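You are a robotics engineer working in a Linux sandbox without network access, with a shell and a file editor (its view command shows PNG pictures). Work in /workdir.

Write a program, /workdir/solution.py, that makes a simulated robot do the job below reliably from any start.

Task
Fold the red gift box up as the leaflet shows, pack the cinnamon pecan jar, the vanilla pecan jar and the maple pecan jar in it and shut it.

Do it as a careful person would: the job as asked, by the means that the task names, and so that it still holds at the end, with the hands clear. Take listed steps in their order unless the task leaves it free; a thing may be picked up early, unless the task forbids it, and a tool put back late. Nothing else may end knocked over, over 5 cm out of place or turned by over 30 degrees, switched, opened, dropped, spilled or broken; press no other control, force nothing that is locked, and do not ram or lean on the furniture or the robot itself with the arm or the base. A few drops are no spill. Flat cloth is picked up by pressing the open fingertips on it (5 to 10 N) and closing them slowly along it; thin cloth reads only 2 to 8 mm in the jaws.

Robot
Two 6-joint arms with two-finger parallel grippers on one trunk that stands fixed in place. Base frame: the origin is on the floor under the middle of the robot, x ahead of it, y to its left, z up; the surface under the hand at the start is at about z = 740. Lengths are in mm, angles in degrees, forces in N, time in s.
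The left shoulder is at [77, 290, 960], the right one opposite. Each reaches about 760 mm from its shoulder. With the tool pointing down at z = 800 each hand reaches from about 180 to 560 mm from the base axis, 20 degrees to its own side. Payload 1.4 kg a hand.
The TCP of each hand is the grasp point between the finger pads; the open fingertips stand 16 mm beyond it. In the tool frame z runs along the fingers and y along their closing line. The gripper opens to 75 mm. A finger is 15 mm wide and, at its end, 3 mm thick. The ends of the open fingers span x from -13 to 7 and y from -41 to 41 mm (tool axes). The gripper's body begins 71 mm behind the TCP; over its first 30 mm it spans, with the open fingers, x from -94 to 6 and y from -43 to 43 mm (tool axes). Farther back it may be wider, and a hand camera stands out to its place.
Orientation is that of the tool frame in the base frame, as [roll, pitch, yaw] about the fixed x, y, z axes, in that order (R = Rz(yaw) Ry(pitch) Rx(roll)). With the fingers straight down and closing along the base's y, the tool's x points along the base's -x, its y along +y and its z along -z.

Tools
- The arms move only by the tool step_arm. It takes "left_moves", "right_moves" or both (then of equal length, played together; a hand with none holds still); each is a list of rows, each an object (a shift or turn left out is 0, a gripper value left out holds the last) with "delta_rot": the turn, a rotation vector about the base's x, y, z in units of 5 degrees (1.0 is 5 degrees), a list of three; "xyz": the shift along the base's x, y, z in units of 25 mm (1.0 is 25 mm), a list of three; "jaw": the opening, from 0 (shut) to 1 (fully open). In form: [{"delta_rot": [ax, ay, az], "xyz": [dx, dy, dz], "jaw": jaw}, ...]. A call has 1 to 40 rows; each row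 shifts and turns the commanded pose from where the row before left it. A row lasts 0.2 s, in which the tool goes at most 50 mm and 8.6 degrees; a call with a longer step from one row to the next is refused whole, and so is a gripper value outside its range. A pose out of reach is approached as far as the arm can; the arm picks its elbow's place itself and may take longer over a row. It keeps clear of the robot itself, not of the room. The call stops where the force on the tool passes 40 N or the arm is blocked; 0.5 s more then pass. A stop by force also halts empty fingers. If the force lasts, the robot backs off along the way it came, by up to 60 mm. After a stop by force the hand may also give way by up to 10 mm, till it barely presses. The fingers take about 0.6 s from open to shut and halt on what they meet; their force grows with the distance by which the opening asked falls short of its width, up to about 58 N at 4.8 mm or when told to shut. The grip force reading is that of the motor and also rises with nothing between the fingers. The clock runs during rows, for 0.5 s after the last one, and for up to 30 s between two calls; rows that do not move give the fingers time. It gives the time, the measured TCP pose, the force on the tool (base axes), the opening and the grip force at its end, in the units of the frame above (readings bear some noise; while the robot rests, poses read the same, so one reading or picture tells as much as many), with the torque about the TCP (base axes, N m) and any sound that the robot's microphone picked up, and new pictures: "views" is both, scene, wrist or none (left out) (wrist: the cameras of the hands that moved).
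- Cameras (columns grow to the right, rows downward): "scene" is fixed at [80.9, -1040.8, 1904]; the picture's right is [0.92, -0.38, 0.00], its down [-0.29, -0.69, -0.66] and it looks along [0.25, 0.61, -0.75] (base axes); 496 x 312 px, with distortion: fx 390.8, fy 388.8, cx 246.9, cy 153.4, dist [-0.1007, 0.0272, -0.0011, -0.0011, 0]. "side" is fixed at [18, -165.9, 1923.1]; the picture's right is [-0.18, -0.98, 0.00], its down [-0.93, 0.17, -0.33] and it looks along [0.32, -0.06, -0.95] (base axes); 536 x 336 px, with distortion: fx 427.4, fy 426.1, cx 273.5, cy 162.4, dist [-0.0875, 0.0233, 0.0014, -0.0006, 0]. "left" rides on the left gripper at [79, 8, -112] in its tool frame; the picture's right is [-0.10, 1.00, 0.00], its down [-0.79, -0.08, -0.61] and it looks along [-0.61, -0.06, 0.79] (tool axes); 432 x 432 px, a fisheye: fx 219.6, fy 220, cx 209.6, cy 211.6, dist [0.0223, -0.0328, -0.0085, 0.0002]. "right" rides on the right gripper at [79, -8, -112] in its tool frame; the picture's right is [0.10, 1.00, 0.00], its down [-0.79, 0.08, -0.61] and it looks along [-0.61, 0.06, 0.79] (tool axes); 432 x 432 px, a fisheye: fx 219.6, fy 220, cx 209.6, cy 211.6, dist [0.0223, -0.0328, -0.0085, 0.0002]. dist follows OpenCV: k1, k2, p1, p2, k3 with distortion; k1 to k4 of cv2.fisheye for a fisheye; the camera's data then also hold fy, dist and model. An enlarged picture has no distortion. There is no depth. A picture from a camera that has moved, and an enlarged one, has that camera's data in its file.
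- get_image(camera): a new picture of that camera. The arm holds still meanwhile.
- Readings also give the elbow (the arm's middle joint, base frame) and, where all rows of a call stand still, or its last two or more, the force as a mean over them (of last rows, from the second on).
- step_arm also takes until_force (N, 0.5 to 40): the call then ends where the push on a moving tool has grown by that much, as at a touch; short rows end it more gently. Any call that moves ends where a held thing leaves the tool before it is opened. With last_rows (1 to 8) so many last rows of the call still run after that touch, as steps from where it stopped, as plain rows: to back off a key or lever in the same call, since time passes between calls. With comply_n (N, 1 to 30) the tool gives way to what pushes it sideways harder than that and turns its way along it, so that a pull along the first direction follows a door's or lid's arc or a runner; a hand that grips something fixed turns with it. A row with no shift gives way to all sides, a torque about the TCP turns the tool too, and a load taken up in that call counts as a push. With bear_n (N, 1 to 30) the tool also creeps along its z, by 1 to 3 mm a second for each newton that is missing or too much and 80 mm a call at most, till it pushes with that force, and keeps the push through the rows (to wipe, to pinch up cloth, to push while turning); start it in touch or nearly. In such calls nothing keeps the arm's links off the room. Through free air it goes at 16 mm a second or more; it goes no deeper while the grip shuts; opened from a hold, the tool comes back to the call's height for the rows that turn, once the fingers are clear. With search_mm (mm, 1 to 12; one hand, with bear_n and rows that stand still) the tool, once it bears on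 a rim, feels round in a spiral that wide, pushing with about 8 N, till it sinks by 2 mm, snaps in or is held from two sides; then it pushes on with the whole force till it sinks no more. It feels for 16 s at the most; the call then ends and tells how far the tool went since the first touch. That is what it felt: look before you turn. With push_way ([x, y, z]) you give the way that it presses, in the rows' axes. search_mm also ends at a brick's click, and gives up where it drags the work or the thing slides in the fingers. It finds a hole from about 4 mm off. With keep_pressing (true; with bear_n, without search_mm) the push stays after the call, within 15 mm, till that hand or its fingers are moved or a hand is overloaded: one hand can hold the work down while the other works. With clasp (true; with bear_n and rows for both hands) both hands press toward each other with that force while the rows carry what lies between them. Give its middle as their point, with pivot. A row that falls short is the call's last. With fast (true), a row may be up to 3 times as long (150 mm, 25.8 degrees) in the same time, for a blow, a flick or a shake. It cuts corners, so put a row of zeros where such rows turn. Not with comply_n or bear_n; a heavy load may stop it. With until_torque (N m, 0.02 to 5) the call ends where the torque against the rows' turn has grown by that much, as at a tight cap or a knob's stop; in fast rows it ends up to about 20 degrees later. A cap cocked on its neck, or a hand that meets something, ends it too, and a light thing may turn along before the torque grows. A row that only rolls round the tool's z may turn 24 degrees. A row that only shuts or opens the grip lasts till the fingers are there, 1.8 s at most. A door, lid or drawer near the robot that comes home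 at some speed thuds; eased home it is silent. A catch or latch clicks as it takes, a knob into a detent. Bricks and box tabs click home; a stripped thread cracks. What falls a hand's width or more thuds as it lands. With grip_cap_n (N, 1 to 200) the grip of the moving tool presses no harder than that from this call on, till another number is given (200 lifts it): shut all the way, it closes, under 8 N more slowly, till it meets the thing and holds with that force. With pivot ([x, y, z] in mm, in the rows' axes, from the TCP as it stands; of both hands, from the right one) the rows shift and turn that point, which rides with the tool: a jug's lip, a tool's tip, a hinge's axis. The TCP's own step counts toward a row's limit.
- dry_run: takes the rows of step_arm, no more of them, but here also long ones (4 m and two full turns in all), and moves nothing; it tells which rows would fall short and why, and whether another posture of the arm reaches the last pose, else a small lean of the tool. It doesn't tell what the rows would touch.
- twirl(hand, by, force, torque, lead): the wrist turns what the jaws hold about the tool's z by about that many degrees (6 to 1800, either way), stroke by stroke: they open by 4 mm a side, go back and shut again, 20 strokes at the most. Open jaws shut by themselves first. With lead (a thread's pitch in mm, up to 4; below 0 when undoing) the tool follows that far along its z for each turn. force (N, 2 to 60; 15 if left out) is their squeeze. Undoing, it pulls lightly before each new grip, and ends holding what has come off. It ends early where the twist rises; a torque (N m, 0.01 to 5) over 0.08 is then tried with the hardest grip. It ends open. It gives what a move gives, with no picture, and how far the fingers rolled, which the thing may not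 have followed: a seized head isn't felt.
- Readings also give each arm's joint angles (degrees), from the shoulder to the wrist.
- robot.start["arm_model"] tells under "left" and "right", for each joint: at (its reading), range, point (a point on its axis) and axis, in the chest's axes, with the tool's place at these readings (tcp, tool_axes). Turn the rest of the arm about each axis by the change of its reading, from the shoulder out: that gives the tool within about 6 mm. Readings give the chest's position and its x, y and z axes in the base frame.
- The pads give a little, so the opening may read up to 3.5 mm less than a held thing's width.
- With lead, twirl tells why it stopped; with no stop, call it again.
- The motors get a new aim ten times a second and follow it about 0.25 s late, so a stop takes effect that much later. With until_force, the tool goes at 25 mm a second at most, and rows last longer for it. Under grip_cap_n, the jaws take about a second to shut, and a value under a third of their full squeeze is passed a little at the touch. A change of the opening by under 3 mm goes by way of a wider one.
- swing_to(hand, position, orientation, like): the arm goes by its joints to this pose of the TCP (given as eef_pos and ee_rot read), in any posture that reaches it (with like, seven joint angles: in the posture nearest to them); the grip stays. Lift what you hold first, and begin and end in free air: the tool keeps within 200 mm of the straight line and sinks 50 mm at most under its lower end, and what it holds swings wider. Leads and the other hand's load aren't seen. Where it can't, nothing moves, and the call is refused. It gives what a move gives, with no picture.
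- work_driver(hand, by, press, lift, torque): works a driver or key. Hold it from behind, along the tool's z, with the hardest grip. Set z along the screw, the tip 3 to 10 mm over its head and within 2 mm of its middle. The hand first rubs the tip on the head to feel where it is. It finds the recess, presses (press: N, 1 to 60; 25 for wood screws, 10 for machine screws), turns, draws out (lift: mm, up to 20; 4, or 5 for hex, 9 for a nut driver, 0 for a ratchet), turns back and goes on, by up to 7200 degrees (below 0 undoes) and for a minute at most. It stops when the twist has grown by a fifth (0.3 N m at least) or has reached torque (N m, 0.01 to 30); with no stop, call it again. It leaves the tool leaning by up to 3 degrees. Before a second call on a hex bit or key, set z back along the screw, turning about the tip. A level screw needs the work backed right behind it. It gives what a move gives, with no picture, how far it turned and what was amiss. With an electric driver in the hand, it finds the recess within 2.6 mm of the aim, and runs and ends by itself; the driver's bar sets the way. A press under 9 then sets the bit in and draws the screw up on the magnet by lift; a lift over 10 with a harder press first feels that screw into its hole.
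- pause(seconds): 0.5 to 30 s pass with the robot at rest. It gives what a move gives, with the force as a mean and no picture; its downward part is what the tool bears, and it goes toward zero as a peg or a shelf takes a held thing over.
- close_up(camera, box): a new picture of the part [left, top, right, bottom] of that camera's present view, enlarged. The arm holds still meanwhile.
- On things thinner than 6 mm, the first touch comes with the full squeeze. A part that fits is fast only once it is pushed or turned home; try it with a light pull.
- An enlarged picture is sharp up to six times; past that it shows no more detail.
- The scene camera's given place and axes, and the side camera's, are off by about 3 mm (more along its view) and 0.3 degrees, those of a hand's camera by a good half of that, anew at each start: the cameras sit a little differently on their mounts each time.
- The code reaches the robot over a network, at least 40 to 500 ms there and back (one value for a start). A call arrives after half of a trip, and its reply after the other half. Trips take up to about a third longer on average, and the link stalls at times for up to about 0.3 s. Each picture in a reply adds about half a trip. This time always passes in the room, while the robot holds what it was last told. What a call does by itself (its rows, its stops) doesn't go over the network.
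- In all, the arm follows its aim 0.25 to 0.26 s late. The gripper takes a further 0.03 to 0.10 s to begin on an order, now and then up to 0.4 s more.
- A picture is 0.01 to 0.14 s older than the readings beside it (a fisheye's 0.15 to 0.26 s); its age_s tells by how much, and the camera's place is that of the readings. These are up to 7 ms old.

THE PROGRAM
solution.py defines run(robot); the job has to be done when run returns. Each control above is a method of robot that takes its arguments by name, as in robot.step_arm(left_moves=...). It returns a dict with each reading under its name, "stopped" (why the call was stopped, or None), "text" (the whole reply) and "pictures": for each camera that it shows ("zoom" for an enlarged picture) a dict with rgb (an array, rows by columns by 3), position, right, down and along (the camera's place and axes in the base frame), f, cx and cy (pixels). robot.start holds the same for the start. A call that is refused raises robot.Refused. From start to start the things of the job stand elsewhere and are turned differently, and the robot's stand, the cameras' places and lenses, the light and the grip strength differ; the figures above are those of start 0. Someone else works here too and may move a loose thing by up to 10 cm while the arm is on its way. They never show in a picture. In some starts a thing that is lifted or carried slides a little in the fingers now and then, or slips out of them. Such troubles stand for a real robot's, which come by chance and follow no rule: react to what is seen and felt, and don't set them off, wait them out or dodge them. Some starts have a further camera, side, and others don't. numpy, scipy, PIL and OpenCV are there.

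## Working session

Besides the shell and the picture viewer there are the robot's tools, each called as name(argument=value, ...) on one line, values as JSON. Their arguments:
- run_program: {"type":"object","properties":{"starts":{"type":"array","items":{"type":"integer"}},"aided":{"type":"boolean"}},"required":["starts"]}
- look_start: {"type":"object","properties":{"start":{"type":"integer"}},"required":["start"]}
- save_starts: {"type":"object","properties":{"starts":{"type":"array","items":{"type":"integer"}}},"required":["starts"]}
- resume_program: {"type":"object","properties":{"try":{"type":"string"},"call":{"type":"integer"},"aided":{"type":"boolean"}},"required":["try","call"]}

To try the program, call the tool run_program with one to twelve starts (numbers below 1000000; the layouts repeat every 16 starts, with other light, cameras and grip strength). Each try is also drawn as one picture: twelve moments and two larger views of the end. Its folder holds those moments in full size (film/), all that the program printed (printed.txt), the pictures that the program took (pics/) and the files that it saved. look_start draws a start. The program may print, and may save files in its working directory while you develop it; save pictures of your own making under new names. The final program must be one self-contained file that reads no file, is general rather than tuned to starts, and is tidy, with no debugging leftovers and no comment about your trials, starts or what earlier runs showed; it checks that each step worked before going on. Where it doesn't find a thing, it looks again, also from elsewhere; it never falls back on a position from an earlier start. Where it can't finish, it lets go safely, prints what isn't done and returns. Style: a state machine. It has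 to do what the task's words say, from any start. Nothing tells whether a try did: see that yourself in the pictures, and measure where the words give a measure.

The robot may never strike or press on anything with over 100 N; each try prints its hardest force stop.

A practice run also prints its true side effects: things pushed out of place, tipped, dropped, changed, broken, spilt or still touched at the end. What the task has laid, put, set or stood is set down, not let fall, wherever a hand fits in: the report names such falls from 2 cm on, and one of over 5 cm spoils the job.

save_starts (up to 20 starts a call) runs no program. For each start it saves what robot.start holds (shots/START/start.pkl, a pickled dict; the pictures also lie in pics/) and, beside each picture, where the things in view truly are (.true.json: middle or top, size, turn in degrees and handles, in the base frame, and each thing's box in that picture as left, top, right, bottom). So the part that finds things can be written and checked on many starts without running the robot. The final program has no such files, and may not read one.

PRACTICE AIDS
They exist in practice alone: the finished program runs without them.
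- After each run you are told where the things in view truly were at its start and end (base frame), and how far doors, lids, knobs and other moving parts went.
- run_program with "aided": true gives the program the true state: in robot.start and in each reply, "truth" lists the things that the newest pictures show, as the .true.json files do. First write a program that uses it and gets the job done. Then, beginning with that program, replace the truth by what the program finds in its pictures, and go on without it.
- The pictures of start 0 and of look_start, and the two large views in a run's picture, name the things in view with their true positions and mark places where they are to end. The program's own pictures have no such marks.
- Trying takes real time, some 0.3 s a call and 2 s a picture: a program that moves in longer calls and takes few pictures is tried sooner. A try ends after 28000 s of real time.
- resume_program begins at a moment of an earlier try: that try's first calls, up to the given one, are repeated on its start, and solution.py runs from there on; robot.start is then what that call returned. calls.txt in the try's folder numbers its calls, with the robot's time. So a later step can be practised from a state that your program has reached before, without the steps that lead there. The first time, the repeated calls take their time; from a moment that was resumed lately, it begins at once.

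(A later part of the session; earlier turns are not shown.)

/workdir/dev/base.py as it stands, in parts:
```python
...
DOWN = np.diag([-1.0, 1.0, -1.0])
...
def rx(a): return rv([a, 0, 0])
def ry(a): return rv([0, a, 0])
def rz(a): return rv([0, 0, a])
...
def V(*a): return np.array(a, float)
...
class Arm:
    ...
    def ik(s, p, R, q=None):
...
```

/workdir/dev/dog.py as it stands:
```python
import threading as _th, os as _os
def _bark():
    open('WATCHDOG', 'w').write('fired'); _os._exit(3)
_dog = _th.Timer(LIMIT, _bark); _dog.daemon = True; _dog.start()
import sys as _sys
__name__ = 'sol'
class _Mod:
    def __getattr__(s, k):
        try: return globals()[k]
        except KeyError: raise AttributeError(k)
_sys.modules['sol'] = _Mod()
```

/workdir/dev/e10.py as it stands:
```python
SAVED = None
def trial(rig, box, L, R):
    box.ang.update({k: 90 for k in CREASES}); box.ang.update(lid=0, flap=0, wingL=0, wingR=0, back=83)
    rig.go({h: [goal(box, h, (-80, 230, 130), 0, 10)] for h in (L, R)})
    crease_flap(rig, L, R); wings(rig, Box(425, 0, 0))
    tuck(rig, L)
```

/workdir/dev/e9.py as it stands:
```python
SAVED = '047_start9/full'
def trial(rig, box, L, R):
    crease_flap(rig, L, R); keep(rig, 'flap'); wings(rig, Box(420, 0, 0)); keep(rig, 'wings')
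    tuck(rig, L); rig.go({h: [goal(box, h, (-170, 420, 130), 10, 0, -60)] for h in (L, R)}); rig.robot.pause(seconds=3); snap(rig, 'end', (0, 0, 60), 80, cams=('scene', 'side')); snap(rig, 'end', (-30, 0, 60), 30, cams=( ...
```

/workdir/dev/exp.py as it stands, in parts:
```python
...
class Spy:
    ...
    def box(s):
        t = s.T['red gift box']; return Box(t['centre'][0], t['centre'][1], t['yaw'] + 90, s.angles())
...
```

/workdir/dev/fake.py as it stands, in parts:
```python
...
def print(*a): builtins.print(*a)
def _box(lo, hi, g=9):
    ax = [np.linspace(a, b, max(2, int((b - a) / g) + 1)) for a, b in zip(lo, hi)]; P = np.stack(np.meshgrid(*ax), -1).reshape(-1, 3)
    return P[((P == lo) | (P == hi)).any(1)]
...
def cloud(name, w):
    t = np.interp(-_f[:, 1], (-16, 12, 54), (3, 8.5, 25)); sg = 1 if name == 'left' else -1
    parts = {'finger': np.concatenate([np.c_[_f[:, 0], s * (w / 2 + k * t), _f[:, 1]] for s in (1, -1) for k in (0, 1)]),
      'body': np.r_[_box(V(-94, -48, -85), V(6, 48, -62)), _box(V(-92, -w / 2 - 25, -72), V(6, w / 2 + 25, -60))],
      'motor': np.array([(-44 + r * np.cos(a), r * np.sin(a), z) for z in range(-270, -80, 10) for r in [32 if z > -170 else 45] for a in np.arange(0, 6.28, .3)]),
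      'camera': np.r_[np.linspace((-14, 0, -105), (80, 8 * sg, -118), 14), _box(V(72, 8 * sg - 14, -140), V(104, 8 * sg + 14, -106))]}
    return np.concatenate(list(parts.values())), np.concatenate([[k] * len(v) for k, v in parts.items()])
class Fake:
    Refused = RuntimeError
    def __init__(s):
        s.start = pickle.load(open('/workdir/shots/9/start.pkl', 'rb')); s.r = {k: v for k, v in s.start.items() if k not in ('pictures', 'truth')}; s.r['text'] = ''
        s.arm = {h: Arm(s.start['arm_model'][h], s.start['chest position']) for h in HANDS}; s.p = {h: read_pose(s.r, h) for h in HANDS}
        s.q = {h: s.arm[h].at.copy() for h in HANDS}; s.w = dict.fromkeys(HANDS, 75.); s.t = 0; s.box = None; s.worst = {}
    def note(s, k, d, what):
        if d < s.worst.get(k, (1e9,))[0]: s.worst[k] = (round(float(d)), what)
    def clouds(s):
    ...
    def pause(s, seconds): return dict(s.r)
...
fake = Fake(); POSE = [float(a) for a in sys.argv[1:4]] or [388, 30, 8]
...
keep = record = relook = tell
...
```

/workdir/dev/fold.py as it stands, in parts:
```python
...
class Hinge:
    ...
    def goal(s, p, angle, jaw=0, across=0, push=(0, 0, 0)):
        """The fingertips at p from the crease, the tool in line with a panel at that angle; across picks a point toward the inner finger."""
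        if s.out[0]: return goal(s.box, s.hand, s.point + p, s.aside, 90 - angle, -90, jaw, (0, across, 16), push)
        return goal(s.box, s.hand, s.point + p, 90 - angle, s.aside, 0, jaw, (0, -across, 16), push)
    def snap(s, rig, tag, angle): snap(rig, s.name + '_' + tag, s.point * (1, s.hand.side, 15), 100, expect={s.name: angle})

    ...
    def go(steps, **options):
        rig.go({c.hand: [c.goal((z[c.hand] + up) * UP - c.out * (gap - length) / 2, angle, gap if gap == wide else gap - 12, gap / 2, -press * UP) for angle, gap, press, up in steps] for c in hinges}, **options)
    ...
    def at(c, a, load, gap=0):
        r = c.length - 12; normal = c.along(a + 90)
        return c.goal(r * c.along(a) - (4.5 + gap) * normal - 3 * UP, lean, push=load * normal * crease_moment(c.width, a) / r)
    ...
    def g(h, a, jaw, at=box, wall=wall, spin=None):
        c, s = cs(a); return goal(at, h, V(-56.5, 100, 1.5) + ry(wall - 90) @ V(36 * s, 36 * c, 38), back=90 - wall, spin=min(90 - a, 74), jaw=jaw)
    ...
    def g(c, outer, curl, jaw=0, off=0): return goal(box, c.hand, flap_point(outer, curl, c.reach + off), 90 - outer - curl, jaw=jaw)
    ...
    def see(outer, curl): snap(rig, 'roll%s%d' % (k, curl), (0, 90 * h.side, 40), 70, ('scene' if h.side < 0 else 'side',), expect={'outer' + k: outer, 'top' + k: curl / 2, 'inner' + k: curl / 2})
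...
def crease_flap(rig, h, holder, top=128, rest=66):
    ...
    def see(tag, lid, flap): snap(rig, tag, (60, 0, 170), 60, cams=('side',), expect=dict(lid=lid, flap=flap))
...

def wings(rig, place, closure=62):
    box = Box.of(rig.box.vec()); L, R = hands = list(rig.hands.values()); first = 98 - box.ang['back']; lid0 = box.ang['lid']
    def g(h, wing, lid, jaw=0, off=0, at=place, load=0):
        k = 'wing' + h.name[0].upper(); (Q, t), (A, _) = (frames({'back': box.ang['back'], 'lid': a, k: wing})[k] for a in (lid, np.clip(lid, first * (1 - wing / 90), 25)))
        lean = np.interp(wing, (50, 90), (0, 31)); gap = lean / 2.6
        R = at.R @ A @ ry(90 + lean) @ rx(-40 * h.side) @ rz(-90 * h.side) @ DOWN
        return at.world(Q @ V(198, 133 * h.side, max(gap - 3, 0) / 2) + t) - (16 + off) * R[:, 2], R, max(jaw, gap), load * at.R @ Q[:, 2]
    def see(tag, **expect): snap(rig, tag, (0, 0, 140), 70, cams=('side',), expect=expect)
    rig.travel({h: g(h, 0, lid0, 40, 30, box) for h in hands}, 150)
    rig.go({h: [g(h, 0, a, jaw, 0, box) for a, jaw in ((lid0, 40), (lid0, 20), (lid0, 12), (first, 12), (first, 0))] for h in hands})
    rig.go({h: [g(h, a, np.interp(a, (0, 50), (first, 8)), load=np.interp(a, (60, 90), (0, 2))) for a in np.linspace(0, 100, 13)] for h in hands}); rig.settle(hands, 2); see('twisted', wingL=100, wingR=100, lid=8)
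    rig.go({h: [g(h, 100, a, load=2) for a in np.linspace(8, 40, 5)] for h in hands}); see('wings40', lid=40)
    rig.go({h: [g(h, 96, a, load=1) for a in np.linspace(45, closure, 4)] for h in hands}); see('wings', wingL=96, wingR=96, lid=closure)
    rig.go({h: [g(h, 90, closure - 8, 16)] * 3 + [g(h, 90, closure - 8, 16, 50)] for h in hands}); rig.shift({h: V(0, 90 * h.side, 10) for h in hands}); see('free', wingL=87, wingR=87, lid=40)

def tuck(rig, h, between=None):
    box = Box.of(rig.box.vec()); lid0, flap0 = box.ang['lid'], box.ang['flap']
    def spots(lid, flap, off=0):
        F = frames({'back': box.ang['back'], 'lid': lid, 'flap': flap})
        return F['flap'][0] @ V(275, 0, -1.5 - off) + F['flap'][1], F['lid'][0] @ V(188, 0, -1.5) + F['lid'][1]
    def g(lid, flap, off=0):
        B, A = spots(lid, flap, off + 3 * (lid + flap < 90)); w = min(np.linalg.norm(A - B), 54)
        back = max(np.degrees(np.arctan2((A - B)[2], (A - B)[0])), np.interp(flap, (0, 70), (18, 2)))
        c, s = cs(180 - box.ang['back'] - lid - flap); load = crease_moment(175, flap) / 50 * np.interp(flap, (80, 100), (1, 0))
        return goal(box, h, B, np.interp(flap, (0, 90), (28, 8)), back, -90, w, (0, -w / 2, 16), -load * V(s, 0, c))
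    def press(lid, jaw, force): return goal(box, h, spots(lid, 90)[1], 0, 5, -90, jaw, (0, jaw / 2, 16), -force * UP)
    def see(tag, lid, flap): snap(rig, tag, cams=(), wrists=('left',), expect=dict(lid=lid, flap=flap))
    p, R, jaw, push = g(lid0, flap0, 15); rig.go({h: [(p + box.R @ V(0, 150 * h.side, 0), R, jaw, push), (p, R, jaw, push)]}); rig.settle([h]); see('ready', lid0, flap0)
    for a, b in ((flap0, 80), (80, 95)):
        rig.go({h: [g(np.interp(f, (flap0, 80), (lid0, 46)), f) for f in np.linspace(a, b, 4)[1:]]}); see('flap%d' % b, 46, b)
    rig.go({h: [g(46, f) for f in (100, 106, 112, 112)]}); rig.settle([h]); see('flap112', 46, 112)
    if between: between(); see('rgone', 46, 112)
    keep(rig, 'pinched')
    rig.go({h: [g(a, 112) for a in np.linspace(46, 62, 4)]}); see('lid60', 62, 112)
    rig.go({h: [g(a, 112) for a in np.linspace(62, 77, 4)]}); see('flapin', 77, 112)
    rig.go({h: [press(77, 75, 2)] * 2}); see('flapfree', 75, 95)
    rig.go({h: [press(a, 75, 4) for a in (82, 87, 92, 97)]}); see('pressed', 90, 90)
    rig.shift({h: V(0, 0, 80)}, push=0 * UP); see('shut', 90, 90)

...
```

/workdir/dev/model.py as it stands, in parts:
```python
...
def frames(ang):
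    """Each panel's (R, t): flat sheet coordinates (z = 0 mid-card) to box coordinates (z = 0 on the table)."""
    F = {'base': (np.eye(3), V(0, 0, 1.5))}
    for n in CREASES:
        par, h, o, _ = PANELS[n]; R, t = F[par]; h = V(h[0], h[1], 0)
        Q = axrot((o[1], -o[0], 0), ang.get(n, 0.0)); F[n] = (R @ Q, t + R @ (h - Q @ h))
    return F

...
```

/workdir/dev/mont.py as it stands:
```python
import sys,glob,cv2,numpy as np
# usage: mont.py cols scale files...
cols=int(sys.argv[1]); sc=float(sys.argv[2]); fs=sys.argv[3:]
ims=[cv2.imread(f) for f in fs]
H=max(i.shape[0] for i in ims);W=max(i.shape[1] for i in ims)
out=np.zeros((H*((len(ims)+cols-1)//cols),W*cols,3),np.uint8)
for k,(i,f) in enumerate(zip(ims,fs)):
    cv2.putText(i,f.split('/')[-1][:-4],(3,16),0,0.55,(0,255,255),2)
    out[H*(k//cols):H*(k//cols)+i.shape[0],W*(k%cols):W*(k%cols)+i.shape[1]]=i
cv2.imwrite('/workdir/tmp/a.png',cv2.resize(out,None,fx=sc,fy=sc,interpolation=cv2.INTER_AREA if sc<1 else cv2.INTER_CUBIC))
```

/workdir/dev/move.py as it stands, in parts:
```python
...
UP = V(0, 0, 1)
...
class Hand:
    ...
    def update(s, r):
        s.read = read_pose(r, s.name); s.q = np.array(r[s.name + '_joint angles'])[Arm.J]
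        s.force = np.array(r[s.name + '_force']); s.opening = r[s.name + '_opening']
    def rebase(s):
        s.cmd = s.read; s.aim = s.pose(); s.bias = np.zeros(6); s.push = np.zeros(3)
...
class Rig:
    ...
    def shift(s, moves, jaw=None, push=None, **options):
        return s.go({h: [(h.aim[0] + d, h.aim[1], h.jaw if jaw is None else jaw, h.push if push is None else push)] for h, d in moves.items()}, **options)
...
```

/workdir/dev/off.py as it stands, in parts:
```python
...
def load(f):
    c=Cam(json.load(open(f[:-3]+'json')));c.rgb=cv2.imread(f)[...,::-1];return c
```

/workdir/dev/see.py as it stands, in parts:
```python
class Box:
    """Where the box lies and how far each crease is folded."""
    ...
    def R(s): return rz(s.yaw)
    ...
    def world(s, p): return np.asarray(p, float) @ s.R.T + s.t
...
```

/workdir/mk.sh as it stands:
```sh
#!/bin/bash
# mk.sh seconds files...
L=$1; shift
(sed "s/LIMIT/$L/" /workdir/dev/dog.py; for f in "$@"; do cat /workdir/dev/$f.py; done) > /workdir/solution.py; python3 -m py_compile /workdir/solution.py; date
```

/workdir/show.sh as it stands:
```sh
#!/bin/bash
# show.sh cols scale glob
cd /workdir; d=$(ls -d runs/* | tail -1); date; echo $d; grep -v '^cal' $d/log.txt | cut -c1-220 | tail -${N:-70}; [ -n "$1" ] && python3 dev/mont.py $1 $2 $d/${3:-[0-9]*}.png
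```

View /workdir/tmp/a.png

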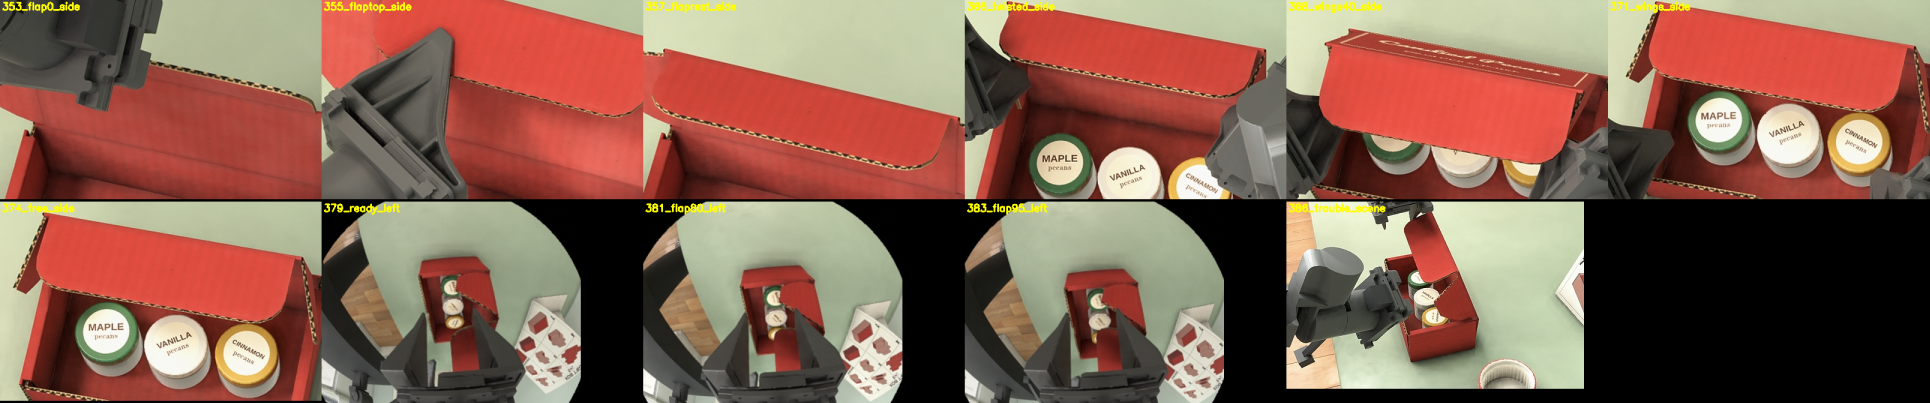

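```bash
cd /workdir; python3 - <<'E'
s=open('dev/fold.py').read()
s=s.replace("R, max(jaw, gap), load","R, max(jaw, gap) * (jaw >= 0), load")
s=s.replace("rig.go({h: [g(h, 100, a, load=2) for a in np.linspace(8, 40, 5)] for h in hands})","rig.go({h: [g(h, 98, a, -1, load=1) for a in [8] * 4 + list(np.linspace(8, 40, 5))] for h in hands}, grip_cap_n=16)")
s=s.replace("rig.go({h: [g(h, 96, a, load=1) for a in np.linspace(45, closure, 4)]","rig.go({h: [g(h, 94, a, -1) for a in np.linspace(45, closure, 4)]")
s=s.replace("[g(h, 90, closure - 8, 16, 50)] for h in hands})","[g(h, 90, closure - 8, 16, 50)] for h in hands}, grip_cap_n=200)").replace("wing / 90), 25)","wing / 90), 30)").replace("closure=62","closure=66")
s=s.replace("snap(rig, tag, (0, 0, 140), 70, cams=('side',), expect=expect)","snap(rig, tag, (-10, 0, 120), 45, cams=('side',), expect=expect)")
open('dev/fold.py','w').write(s)
s=open('dev/e9.py').read()
s=s.replace("047_start9/full","055_start9/flap").replace("crease_flap(rig, L, R); keep(rig, 'flap'); ","").replace("    tuck(","    if box.ang['lid'] < 28: return\n    tuck(")
open('dev/e9.py','w').write(s)
E
./mk.sh 600 base model see move exp fold e10 && python3 dev/fake.py 425 0 0 | tail -22 | cut -c1-200 | sed -n 4,8p && ./mk.sh 600 base model see move exp fold e9
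```

```text
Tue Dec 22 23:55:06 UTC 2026
twisted        t=28  | l:finger-flap 4 z-14..-14, l:finger-wingL 0 z4..16, r:finger-flap 4 z-14..-14, r:finger-wingR 0 z4..16
wings40        t=31  | l:finger-wingL 0 z1..16, r:finger-wingR 0 z1..16
wings          t=32  | l:finger-flap 2 z-32..-32, l:finger-outerL 4 z-15..-12, l:finger-topL 1 z-7..-4, l:finger-innerL 2 z-1..-1, l:finger-wingL 0 z0..16, r:finger-flap 2 z-32..-32, r:finger-outerR 4
free           t=36 beam=22(lcamera) joint=0(l2) | 
ready          t=41 joint=0(r2) | 
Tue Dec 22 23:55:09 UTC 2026
```

resume_program(try="055_start9", call=357, aided=true)

```text
start 9: the program ran to its end; ended at 619 s after 17 calls; force stops 0; side effects: none; picture: runs/056_start9/film.png
truly, at the start (base frame, mm): red gift box middle [388.0, 30.0, 741.0], turned -82.0 degrees; cinnamon pecan jar middle [518.0, 240.0, 761.0], turned -59.0 degrees; red gift box inside top [392.0, 31.0, 743.0], turned -82.0 degrees; vanilla pecan jar middle [604.0, 217.0, 761.0], turned 11.0 degrees; maple pecan jar middle [361.0, -273.0, 761.0], turned -90.0 degrees; red gift box right front ear middle [319.0, -106.0, 741.0], turned to -0.0 degrees (shut 90.0, open 0.0); red gift box right outer wall middle [407.0, -104.0, 741.0], turned to -0.0 degrees (shut 90.0, open 0.0); red gift box front wall middle [300.0, 18.0, 741.0], turned to 0.0 degrees (shut 90.0, open 0.0); red gift box right wall top middle [412.0, -140.0, 741.0], turned to 0.0 degrees (shut 90.0, open 0.0); red gift box right inner wall middle [417.0, -175.0, 741.0], turned to 0.0 degrees (shut 90.0, open 0.0); red gift box right back ear middle [492.0, -81.0, 741.0], turned to 0.0 degrees (shut 90.0, open 0.0); large flame ring middle [355.0, 380.0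, 749.0], turned -81.0 degrees; red gift box back wall middle [476.0, 43.0, 741.0], turned to -0.0 degrees (shut 90.0, open 0.0); red gift box left front ear middle [284.0, 142.0, 741.0], turned to -0.0 degrees (shut 90.0, open 0.0); red gift box left outer wall middle [369.0, 165.0, 741.0], turned to -0.0 degrees (shut 90.0, open 0.0); red gift box right lid wing middle [579.0, -60.0, 741.0], turned to 0.0 degrees (shut 90.0, open 0.0)
truly, at the end (base frame, mm): red gift box middle [432.0, -4.0, 741.0], turned -89.0 degrees; cinnamon pecan jar middle [431.0, -58.0, 764.0], turned -108.0 degrees; red gift box inside top [436.0, -4.0, 743.0], turned -89.0 degrees; vanilla pecan jar middle [427.0, -3.0, 764.0], turned -57.0 degrees; maple pecan jar middle [431.0, 51.0, 764.0], turned -78.0 degrees; red gift box right front ear middle [400.0, -104.0, 774.0], turned to 89.5 degrees (shut 90.0, open 0.0); red gift box left front ear middle [398.0, 96.0, 774.0], turned to 89.5 degrees (shut 90.0, open 0.0); red gift box right wall top middle [433.0, -104.0, 807.0], turned to 80.0 degrees (shut 90.0, open 0.0); red gift box left wall top middle [431.0, 96.0, 807.0], turned to 79.0 degrees (shut 90.0, open 0.0); red gift box right inner wall middle [433.0, -100.0, 776.0], turned to 99.3 degrees (shut 90.0, open 0.0); red gift box right outer wall middle [433.0, -107.0, 774.0], turned to 89.6 degrees (shut 90.0, open 0.0); red gift box right lid wing middle [458.0, -100.0, 851.0], turned to 79.0 degrees (shut 90.0, open 0.0); red gift box left outer wall middle [431.0, 100.0, 774.0], turned to 89.6 degrees (shut 90.0, open 0.0); red gift box left inner wall middle [431.0, 93.0, 776.0], turned to 100.2 degrees (shut 90.0, open 0.0); red gift box left lid wing middle [456.0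, 93.0, 851.0], turned to 78.9 degrees (shut 90.0, open 0.0); red gift box front wall middle [374.0, -4.0, 774.0], turned to 87.3 degrees (shut 90.0, open 0.0)
truly, parts that move: red gift box right front ear turns from 90 (shut) to 0 (open) degrees: -0 at the start, -0 to 89.5 on the way, 89.5 at the end; red gift box right outer wall turns from 90 (shut) to 0 (open) degrees: -0 at the start, -0 to 89.7 on the way, 89.6 at the end; red gift box front wall turns from 90 (shut) to 0 (open) degrees: 0 at the start, 0 to 87.4 on the way, 87.3 at the end; red gift box right wall top turns from 90 (shut) to 0 (open) degrees: 0 at the start, 0 to 81.2 on the way, 80 at the end; red gift box right inner wall turns from 90 (shut) to 0 (open) degrees: 0 at the start, 0 to 99.4 on the way, 99.3 at the end; red gift box right back ear turns from 90 (shut) to 0 (open) degrees: 0 at the start, 0 to 89.8 on the way, 89.6 at the end; red gift box back wall turns from 90 (shut) to 0 (open) degrees: -0 at the start, -0 to 83.1 on the way, 82.9 at the end; red gift box left front ear turns from 90 (shut) to 0 (open) degrees: -0 at the start, -0 to 89.5 on the way, 89.5 at the end
```

```bash
cd /workdir && ./show.sh 6 0.6 | sed 's/ \(bear\|fear\|inner\|outer\|top\)[LR]=[0-9]*//g'
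```

```text
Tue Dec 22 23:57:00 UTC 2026
runs/056_start9
   twisted | l 3,81,145 e 2,-3,3 F -4,0,2 o12 | r 9,-75,145 e 3,2,3 F -2,-1,2 o12
# 367 twisted t 608.6 box 415 -1 741 1 0 flap=62 lid=3 wingL=104 wingR=104
   wings40 | l -4,83,114 e 0,0,6 F 2,-2,4 o12 | r -5,-79,118 e 2,2,9 F -2,0,6 o10
# 369 wings40 t 611.9 box 416 -1 741 2 0 flap=62 wingL=96 wingR=104
   > 370 stopped in row 4 (left hand): the held thing left the tool
   wings | l -15,85,71 e -1,-1,1 F -1,1,4 o0 | r -21,-83,69 e 0,0,-2 F -1,-1,-3 o0
# 372 wings t 615.7 box 432 -3 741 1 0 front=87 wingL=79 wingR=79
TROUBLE the right hand cannot reach [ 344. -174.  853.   29.  -63.   -6.] [ 16.2   5.6 175.  -76.3  81.8  28.2]
   trouble | l -73,111,100 e -1,-60,-7 F 2,0,-3 o16 | r -77,-102,98 e 1,61,-9 F 2,0,-4 o15
# 374 trouble t 618.1 box 432 -4 741 1 0 front=87 wingL=78 wingR=79
KEEP trouble 374
```

View /workdir/tmp/a.png

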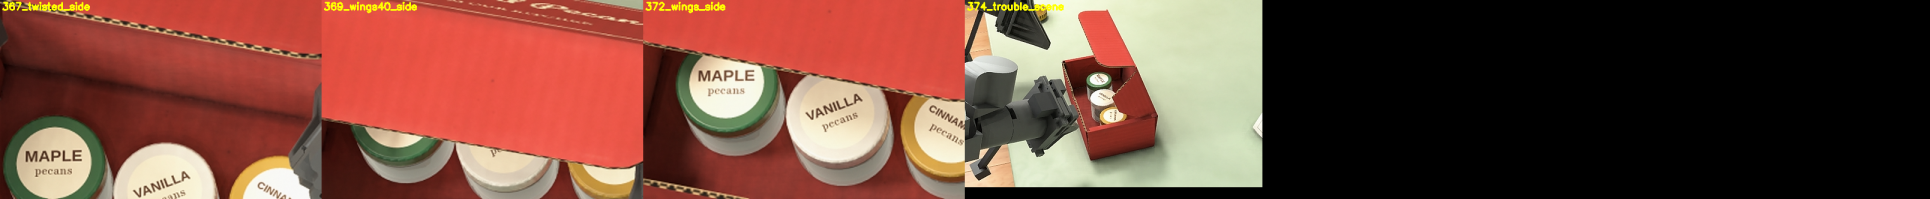

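```bash
cd /workdir && python3 - <<'E'
s=open('dev/fold.py').read()
s=s.replace("(p + box.R @ V(0, 150 * h.side, 0), R, jaw, push), (p, R, jaw, push)","(p + box.R @ V(-30, 190 * h.side, 10), R, jaw, push), (p + 12 * UP, R, jaw, push), (p, R, jaw, push)")
s=s.replace("np.interp(f, (flap0, 80), (lid0, 46))","np.interp(f, (flap0, 95), (lid0, lid0 + 6))").replace("g(46, f) for f in (100","g(lid0 + 6, f) for f in (100").replace("np.linspace(46, 62, 4)]}); see('lid60', 62, 112)","np.linspace(lid0 + 6, 46, 4)]}); see('lid46', 46, 112)\n    rig.go({h: [g(a, 112) for a in np.linspace(46, 62, 4)]}); see('lid60', 62, 112)")
s=s.replace("(0, 70), (18, 2)","(0, 70), (18, 4)").replace("np.interp(flap, (0, 90), (28, 8))","np.interp(lid + flap, (80, 160), (25, 8))")
open('dev/fold.py','w').write(s)
open('dev/e9.py','w').write('''SAVED = '056_start9/trouble'
def trial(rig, box, L, R):
    L.rebase(); R.rebase(); box.ang.update(lid=22, flap=62, back=83); rig.go({h: [goal(box, h, (-20, 230, 130), 30, 30, 0, 30)] for h in (L, R)})
    tuck(rig, L); rig.go({h: [goal(box, h, (-170, 420, 130), 10, 0, -60)] for h in (L, R)}); rig.robot.pause(seconds=3); snap(rig, 'end', (0, 0, 60), 80, cams=('scene', 'side')); snap(rig, 'end', (-30, 0, 60), 30, cams=('side',))
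''')
E
./mk.sh 600 base model see move exp fold e9
```

```text
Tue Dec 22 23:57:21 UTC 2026
```

resume_program(try="056_start9", call=374, aided=true)

```text
start 9: the program ran to its end; ended at 662 s after 33 calls; force stops 0; side effects: gift box front is still touched; gift box lid is still touched; gift box flap is still touched; gift box left side is still touched; picture: runs/057_start9/film.png
truly, at the start (base frame, mm): red gift box middle [388.0, 30.0, 741.0], turned -82.0 degrees; cinnamon pecan jar middle [518.0, 240.0, 761.0], turned -59.0 degrees; red gift box inside top [392.0, 31.0, 743.0], turned -82.0 degrees; vanilla pecan jar middle [604.0, 217.0, 761.0], turned 11.0 degrees; maple pecan jar middle [361.0, -273.0, 761.0], turned -90.0 degrees; red gift box right front ear middle [319.0, -106.0, 741.0], turned to -0.0 degrees (shut 90.0, open 0.0); red gift box right outer wall middle [407.0, -104.0, 741.0], turned to -0.0 degrees (shut 90.0, open 0.0); red gift box front wall middle [300.0, 18.0, 741.0], turned to 0.0 degrees (shut 90.0, open 0.0); red gift box right wall top middle [412.0, -140.0, 741.0], turned to 0.0 degrees (shut 90.0, open 0.0); red gift box right inner wall middle [417.0, -175.0, 741.0], turned to 0.0 degrees (shut 90.0, open 0.0); red gift box right back ear middle [492.0, -81.0, 741.0], turned to 0.0 degrees (shut 90.0, open 0.0); large flame ring middle [355.0, 380.0, 749.0], turned -81.0 degrees; red gift box back wall middle [476.0, 43.0, 741.0], turned to -0.0 degrees (shut 90.0, open 0.0); red gift box left front ear middle [284.0, 142.0, 741.0], turned to -0.0 degrees (shut 90.0, open 0.0); red gift box left outer wall middle [369.0, 165.0, 741.0], turned to -0.0 degrees (shut 90.0, open 0.0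); red gift box right lid wing middle [579.0, -60.0, 741.0], turned to 0.0 degrees (shut 90.0, open 0.0)
truly, at the end (base frame, mm): red gift box middle [258.0, 245.0, 826.0], turned -59.0 degrees; red gift box inside top [261.0, 248.0, 827.0], turned -59.0 degrees; vanilla pecan jar middle [271.0, 285.0, 819.0], turned -12.0 degrees; maple pecan jar middle [259.0, 314.0, 783.0], turned -37.0 degrees; red gift box tuck flap middle [234.0, 366.0, 934.0], turned to 80.6 degrees (shut 90.0, open 0.0); red gift box lid middle [283.0, 346.0, 895.0], turned to 25.2 degrees (shut 90.0, open 0.0); red gift box left lid wing middle [230.0, 396.0, 817.0], turned to 58.3 degrees (shut 90.0, open 0.0); red gift box left wall top middle [214.0, 352.0, 796.0], turned to 91.2 degrees (shut 90.0, open 0.0); red gift box back wall middle [309.0, 289.0, 837.0], turned to 84.1 degrees (shut 90.0, open 0.0); red gift box left inner wall middle [220.0, 326.0, 777.0], turned to 89.2 degrees (shut 90.0, open 0.0); red gift box front wall middle [200.0, 251.0, 858.0], turned to 89.2 degrees (shut 90.0, open 0.0); red gift box left outer wall middle [217.0, 330.0, 772.0], turned to 89.7 degrees (shut 90.0, open 0.0); red gift box right lid wing middle [303.0, 274.0, 971.0], turned to 58.3 degrees (shut 90.0, open 0.0); red gift box right wall top middle [283.0, 235.0, 943.0], turned to 91.2 degrees (shut 90.0, open 0.0); red gift box right inner wall middle [287.0, 213.0, 919.0], turned to 88.2 degrees (shut 90.0, open 0.0); red gift box right outer wall middle [289.0, 209.0, 924.0], turned to 89.5 degrees (shut 90.0, open 0.0)
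truly, parts that move: red gift box right front ear turns from 90 (shut) to 0 (open) degrees: -0 at the start, -0 to 89.5 on the way, 89.5 at the end; red gift box right outer wall turns from 90 (shut) to 0 (open) degrees: -0 at the start, -0 to 89.6 on the way, 89.5 at the end; red gift box front wall turns from 90 (shut) to 0 (open) degrees: 0 at the start, 0 to 89.2 on the way, 89.2 at the end; red gift box right wall top turns from 90 (shut) to 0 (open) degrees: 0 at the start, 0 to 91.2 on the way, 91.2 at the end; red gift box right inner wall turns from 90 (shut) to 0 (open) degrees: 0 at the start, 0 to 99.3 on the way, 88.2 at the end; red gift box right back ear turns from 90 (shut) to 0 (open) degrees: 0 at the start, 0 to 89.6 on the way, 89.4 at the end; red gift box back wall turns from 90 (shut) to 0 (open) degrees: -0 at the start, -0 to 84.1 on the way, 84.1 at the end; red gift box left front ear turns from 90 (shut) to 0 (open) degrees: -0 at the start, -0 to 89.5 on the way, 89.5 at the end
```

```bash
cd /workdir && ./show.sh 6 0.7 | sed 's/ \(bear\|fear\|inner\|outer\|top\)[LR]=[0-9]*//g'
```

```text
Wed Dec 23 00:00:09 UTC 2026
runs/057_start9
   ready | l 24,2,202 e 0,1,-2 F 4,-2,0 o53 | r -19,-232,131 e 1,-2,1 F -1,0,0 o30
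# 381 ready t 629.8 box 432 -4 741 1 0 back=83 flap=62 lid=24 wingL=78 wingR=79
   flap80 | l 19,1,170 e 5,0,2 F -5,4,0 o53
# 383 flap80 t 631.7 box 432 -4 741 1 0 back=83 flap=86 front=87 lid=26 wingL=79 wingR=79
   flap95 | l 19,0,158 e 6,-1,5 F -4,3,2 o53
# 385 flap95 t 633.7 box 432 -4 741 1 0 back=83 flap=101 front=87 lid=27 wingL=80 wingR=80
   flap112 | l 19,0,142 e 1,-1,-1 F 4,-3,4 o50
# 390 flap112 t 639.0 box 433 -4 741 1 0 back=83 flap=116 front=87 lid=27 wingL=80 wingR=80
KEEP pinched 390
   lid46 | l 19,-1,122 e 22,-2,5 F 4,-2,7 o51
# 392 lid46 t 641.1 box 433 -4 741 1 0 back=83 flap=126 front=87 lid=27 wingL=80 wingR=80
   lid60 | l 0,-3,102 e 14,-4,5 F 6,-3,3 o51
# 394 lid60 t 643.5 box 403 -5 741 4 0 back=83 flap=116 front=87 lid=27 wingL=80 wingR=80
   flapin | l 31,-5,95 e 20,-7,19 F 6,-1,11 o52
# 396 flapin t 645.6 box 384 -6 742 6 0 back=83 flap=123 front=87 lid=31 wingL=83 wingR=83
   flapfree | l 28,2,95 e 15,2,8 F -3,4,12 o75
# 398 flapfree t 648.0 box 389 -10 744 8 2 back=83 flap=86 front=87 lid=23 wingL=77 wingR=76
   pressed | l 23,8,84 e 19,3,19 F -4,7,31 o75
# 400 pressed t 650.1 box 389 -10 744 8 2 back=83 flap=87 front=87 lid=25 wingL=78 wingR=77
   shut | l 7,6,139 e 2,2,-6 F -2,1,-1 o75
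# 402 shut t 652.0 box 380 -11 741 8 0 back=83 flap=72 front=87 lid=21 wingL=71 wingR=59
   end | l -89,397,140 e 81,-23,10 F 10,-3,29 o54 | r -169,-420,130 e 1,0,0 F -2,2,-1 o0
# 406 end t 656.8 box 258 245 826 31 49 back=84 flap=80 front=89 lid=25 wingL=58 wingR=58
   end
# 407 end t 656.8 box 258 245 826 31 49 back=84 flap=80 front=89 lid=25 wingL=58 wingR=58
```

View /workdir/tmp/a.png

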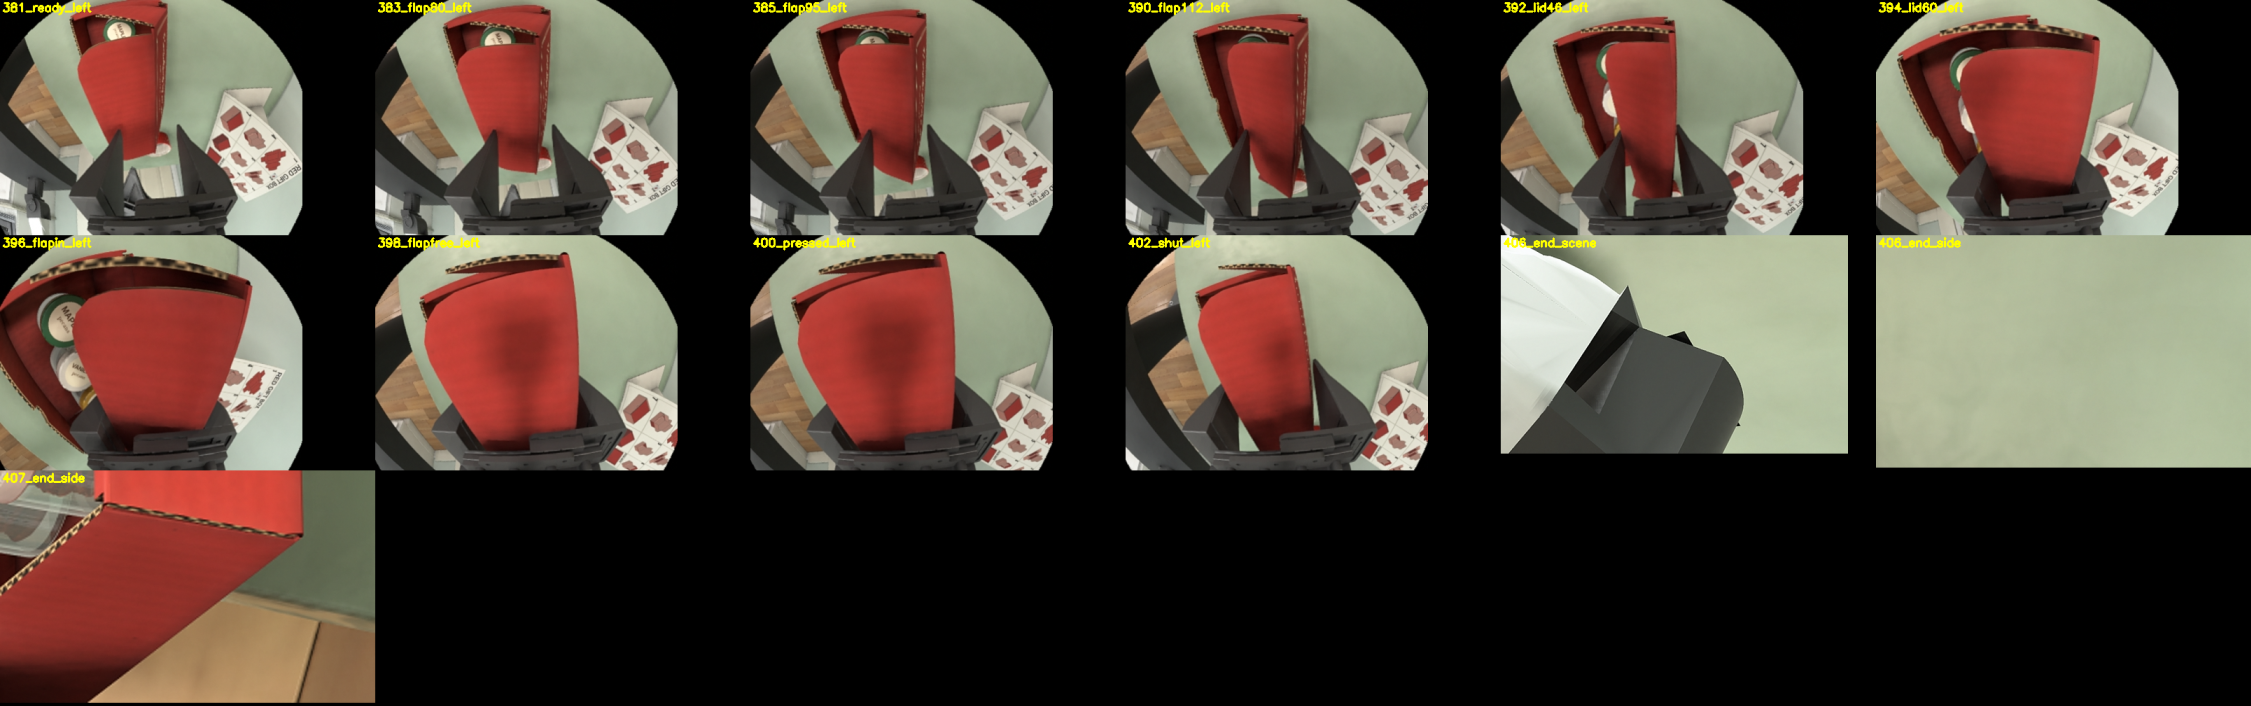

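```bash
cd /workdir; cat > tmp/wopt2.py <<'E'
exec(open('/workdir/tmp/wopt.py').read().split('def pen')[0])
src=open('/workdir/dev/fake.py').read(); exec(src[src.index('def _box'):src.index('class Fake')].replace('g=9','g=4').replace('6, 7)','6, 3)'))
st=pickle.load(open('/workdir/shots/9/start.pkl','rb')); arm=Arm(st['arm_model']['left'],st['chest position'])
P0,lab=cloud('left',3)
for bx in (400,):
 for u,v,tilt,lid in [(76,42,30,8),(76,42,40,8),(72,42,50,8),(70,42,60,8),(70,42,60,-10),(72,42,50,-10)]:
    b=Box(bx,0,0); q=arm.at.copy(); o=[]
    for w in range(0,170,5):
        F=frames({'back':84,'lid':lid,'wingL':w}); Q,t=F['wingL']; R=Q@ry(90)@rx(-min(tilt,36+w/4))@rz(-90)@DOWN; p=Q@V(121.7+u,92+v,0)+t-16*R[:,2]
        q,m=arm.ik(b.world(p),R,q)
        if m>1 and w>30: o.append('UNREACH %d %s'%(w,np.round(q))); break
        P=P0@R.T+p; qq=(P-F['lid'][1])@F['lid'][0]; hw=np.interp(qq[:,0],(121,231.6,232,266,275,283,288,290,291),(92.5,92.5,87.7,87.7,85.9,80.7,73,63.7,-200))
        k=(qq[:,1]<hw)
        if w>=120: o.append('%d:%d'%(w,qq[k,2].min()-1.5))
    print(bx,u,v,tilt,lid,' '.join(o))
E
python3 tmp/wopt2.py
```

```text
400 76 42 30 8 120:-4 125:-6 130:-9 135:-11 140:-13 145:-17 150:-22 155:-27 UNREACH 160 [ 39.  52.  49.  88. 119. 112.]
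400 76 42 40 8 120:11 125:8 130:5 135:2 140:-3 145:-9 150:-16 UNREACH 155 [ 43.  54.  48.  88. 129. 114.]
400 72 42 50 8 120:23 125:20 130:16 135:10 140:3 145:-3 UNREACH 150 [ 47.  56.  51.  88. 139. 116.]
400 70 42 60 8 120:29 125:27 130:25 135:18 140:10 UNREACH 145 [ 50.  57.  55.  88. 148. 118.]
400 70 42 60 -10 120:29 125:27 130:25 135:18 UNREACH 140 [ 45.  66.  29.  88. 139.  95.]
400 72 42 50 -10 120:23 125:20 130:16 135:10 UNREACH 140 [ 41.  69.  17.  88. 130.  90.]
```

```bash
cd /workdir && python3 - <<'E'
s=open('dev/fold.py').read()
a=s.index("    rig.go({h: [g(h, 98, a, -1, load=1)"); b=s.index("def tuck(")
s=s[:a]+'''    rig.go({h: [g(h, 95, a, -1, load=1) for a in [8] * 4 + list(np.linspace(8, closure, 5))] for h in hands}, grip_cap_n=22); see('wings40', lid=closure)
    def leave(h):
        rig.go({h: [g(h, 90, closure, 17)] * 3 + [g(h, 90, closure, 17, 28)]}, grip_cap_n=200); rig.go({h: [goal(place, h, (-30, 210, 130), 30, 35, 0, 17)]})
    leave(L); see('lgone', wingL=86, lid=closure - 9); keep(rig, 'lgone'); tuck(rig, L, lambda: leave(R))

'''+s[b:]
s=s.replace("closure=66","closure=44").replace("wing / 90), 30)","wing / 90), 32)").replace("rx(-40 * h.side)","rx(-37 * h.side)")
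s=s.replace("V(275, 0,","V(275, 35,").replace("V(188, 0,","V(188, 35,").replace("(80, 160), (25, 8)","(80, 170), (28, 12)").replace("spots(lid, 90)[1], 0, 5","spots(lid, 90)[1], 10, 5")
s=s.replace("snap(rig, tag, (-10, 0, 120), 45, cams=('side',), expect=expect)","snap(rig, tag, (10, 0, 150), 45, cams=('side',), expect=expect)")
open('dev/fold.py','w').write(s)
open('dev/e9.py','w').write('''SAVED = '055_start9/flap'
def trial(rig, box, L, R):
    wings(rig, Box(430, 0, 0)); rig.shift({L: V(0, 0, 50)}); rig.go({h: [goal(box, h, (-170, 420, 200), 10, 0, -60)] for h in (L, R)}); rig.robot.pause(seconds=3); snap(rig, 'end', (0, 0, 60), 80, cams=('scene', 'side')); snap(rig, 'end', (-30, 0, 60), 30, cams=('side',))
''')
E
sed -i '/    tuck(rig, L)/d' dev/e10.py; ./mk.sh 600 base model see move exp fold e10 && python3 dev/fake.py 425 0 0 | cut -c1-200 | sed -n '4,$p' && ./mk.sh 600 base model see move exp fold e9
```

```text
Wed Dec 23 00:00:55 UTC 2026
twisted        t=28  | l:finger-flap 3 z-14..-14, l:finger-wingL 0 z4..16, r:finger-flap 3 z-14..-14, r:finger-wingR 0 z4..16
wings40        t=31  | l:finger-wingL 0 z4..16, r:finger-wingR 0 z4..16
lgone          t=34  | r:finger-wingR 0 z9..16
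ready          t=39  | r:finger-wingR 0 z9..16
flap80         t=41  | r:finger-wingR 0 z4..16
flap95         t=42  | l:finger-flap 1 z16..16, r:finger-flap 2 z-11..-11, r:finger-wingR 0 z4..16
flap112        t=44  | l:finger-flap 0 z13..16, r:finger-flap 0 z1..4, r:finger-wingR 0 z4..16
rgone          t=47  | l:finger-flap 0 z13..16
lid46          t=49  | l:finger-lid 0 z13..16, l:finger-flap 0 z13..16
lid60          t=50  | l:finger-lid 0 z10..16, l:finger-flap 0 z13..16
flapin         t=52  | l:finger-front 2 z-1..-1, l:finger-lid 0 z10..16, l:finger-flap 0 z13..16
flapfree       t=54  | l:finger-lid 0 z10..16
pressed        t=55  | l:finger-lid 0 z4..13
shut           t=57  | 
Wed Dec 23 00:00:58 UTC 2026
```

```bash
cd /workdir && python3 - <<'E'
s=open('dev/fold.py').read()
s=s.replace("    if between: between(); see('rgone', 46, 112)\n","").replace("see('flap%d' % b, 46, b)\n","see('flap%d' % b, lid0 + 4, b)\n        if between and b == 80: between(); see('rgone', lid0 + 4, b)\n")
open('dev/fold.py','w').write(s)
E
./mk.sh 600 base model see move exp fold e9
```

```text
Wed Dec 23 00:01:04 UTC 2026
```

resume_program(try="055_start9", call=357, aided=true)

```text
start 9: the program ran to its end; ended at 662 s after 51 calls; force stops 0; side effects: none; picture: runs/058_start9/film.png
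truly, at the start (base frame, mm): red gift box middle [388.0, 30.0, 741.0], turned -82.0 degrees; cinnamon pecan jar middle [518.0, 240.0, 761.0], turned -59.0 degrees; red gift box inside top [392.0, 31.0, 743.0], turned -82.0 degrees; vanilla pecan jar middle [604.0, 217.0, 761.0], turned 11.0 degrees; maple pecan jar middle [361.0, -273.0, 761.0], turned -90.0 degrees; red gift box right front ear middle [319.0, -106.0, 741.0], turned to -0.0 degrees (shut 90.0, open 0.0); red gift box right outer wall middle [407.0, -104.0, 741.0], turned to -0.0 degrees (shut 90.0, open 0.0); red gift box front wall middle [300.0, 18.0, 741.0], turned to 0.0 degrees (shut 90.0, open 0.0); red gift box right wall top middle [412.0, -140.0, 741.0], turned to 0.0 degrees (shut 90.0, open 0.0); red gift box right inner wall middle [417.0, -175.0, 741.0], turned to 0.0 degrees (shut 90.0, open 0.0); red gift box right back ear middle [492.0, -81.0, 741.0], turned to 0.0 degrees (shut 90.0, open 0.0); large flame ring middle [355.0, 380.0, 749.0], turned -81.0 degrees; red gift box back wall middle [476.0, 43.0, 741.0], turned to -0.0 degrees (shut 90.0, open 0.0); red gift box left front ear middle [284.0, 142.0, 741.0], turned to -0.0 degrees (shut 90.0, open 0.0); red gift box left outer wall middle [369.0, 165.0, 741.0], turned to -0.0 degrees (shut 90.0, open 0.0); red gift box right lid wing middle [579.0, -60.0, 741.0], turned to 0.0 degrees (shut 90.0, open 0.0)
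truly, at the end (base frame, mm): red gift box middle [406.0, -40.0, 741.0], turned -63.0 degrees; cinnamon pecan jar middle [425.0, -91.0, 764.0], turned -83.0 degrees; red gift box inside top [409.0, -38.0, 743.0], turned -63.0 degrees; vanilla pecan jar middle [398.0, -35.0, 764.0], turned -31.0 degrees; maple pecan jar middle [377.0, 16.0, 764.0], turned -54.0 degrees; ramekin middle [495.0, -320.0, 763.0], turned -86.0 degrees; red gift box left lid wing middle [389.0, 74.0, 857.0], turned to 44.9 degrees (shut 90.0, open 0.0); red gift box left wall top middle [361.0, 50.0, 807.0], turned to 80.5 degrees (shut 90.0, open 0.0); red gift box left outer wall middle [359.0, 53.0, 774.0], turned to 89.6 degrees (shut 90.0, open 0.0); red gift box right lid wing middle [483.0, -119.0, 857.0], turned to 54.8 degrees (shut 90.0, open 0.0); red gift box left inner wall middle [362.0, 46.0, 776.0], turned to 98.8 degrees (shut 90.0, open 0.0); red gift box right wall top middle [451.0, -130.0, 806.0], turned to 92.5 degrees (shut 90.0, open 0.0); red gift box right front ear middle [421.0, -144.0, 774.0], turned to 89.5 degrees (shut 90.0, open 0.0); large flame ring middle [355.0, 380.0, 749.0], turned -81.0 degrees; red gift box left back ear middle [392.0, 65.0, 775.0], turned to 89.5 degrees (shut 90.0, open 0.0); red gift box right outer wall middle [452.0, -133.0, 774.0], turned to 89.5 degrees (shut 90.0, open 0.0)
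truly, parts that move: red gift box right front ear turns from 90 (shut) to 0 (open) degrees: -0 at the start, -0 to 89.5 on the way, 89.5 at the end; red gift box right outer wall turns from 90 (shut) to 0 (open) degrees: -0 at the start, -0 to 89.6 on the way, 89.5 at the end; red gift box front wall turns from 90 (shut) to 0 (open) degrees: 0 at the start, 0 to 87.3 on the way, 87.3 at the end; red gift box right wall top turns from 90 (shut) to 0 (open) degrees: 0 at the start, 0 to 92.8 on the way, 92.5 at the end; red gift box right inner wall turns from 90 (shut) to 0 (open) degrees: 0 at the start, 0 to 99.3 on the way, 86.9 at the end; red gift box right back ear turns from 90 (shut) to 0 (open) degrees: 0 at the start, 0 to 0 on the way, 0 at the end; red gift box back wall turns from 90 (shut) to 0 (open) degrees: -0 at the start, -0 to 84.1 on the way, 84.1 at the end; red gift box left front ear turns from 90 (shut) to 0 (open) degrees: -0 at the start, -0 to -0 on the way, -0 at the end
```

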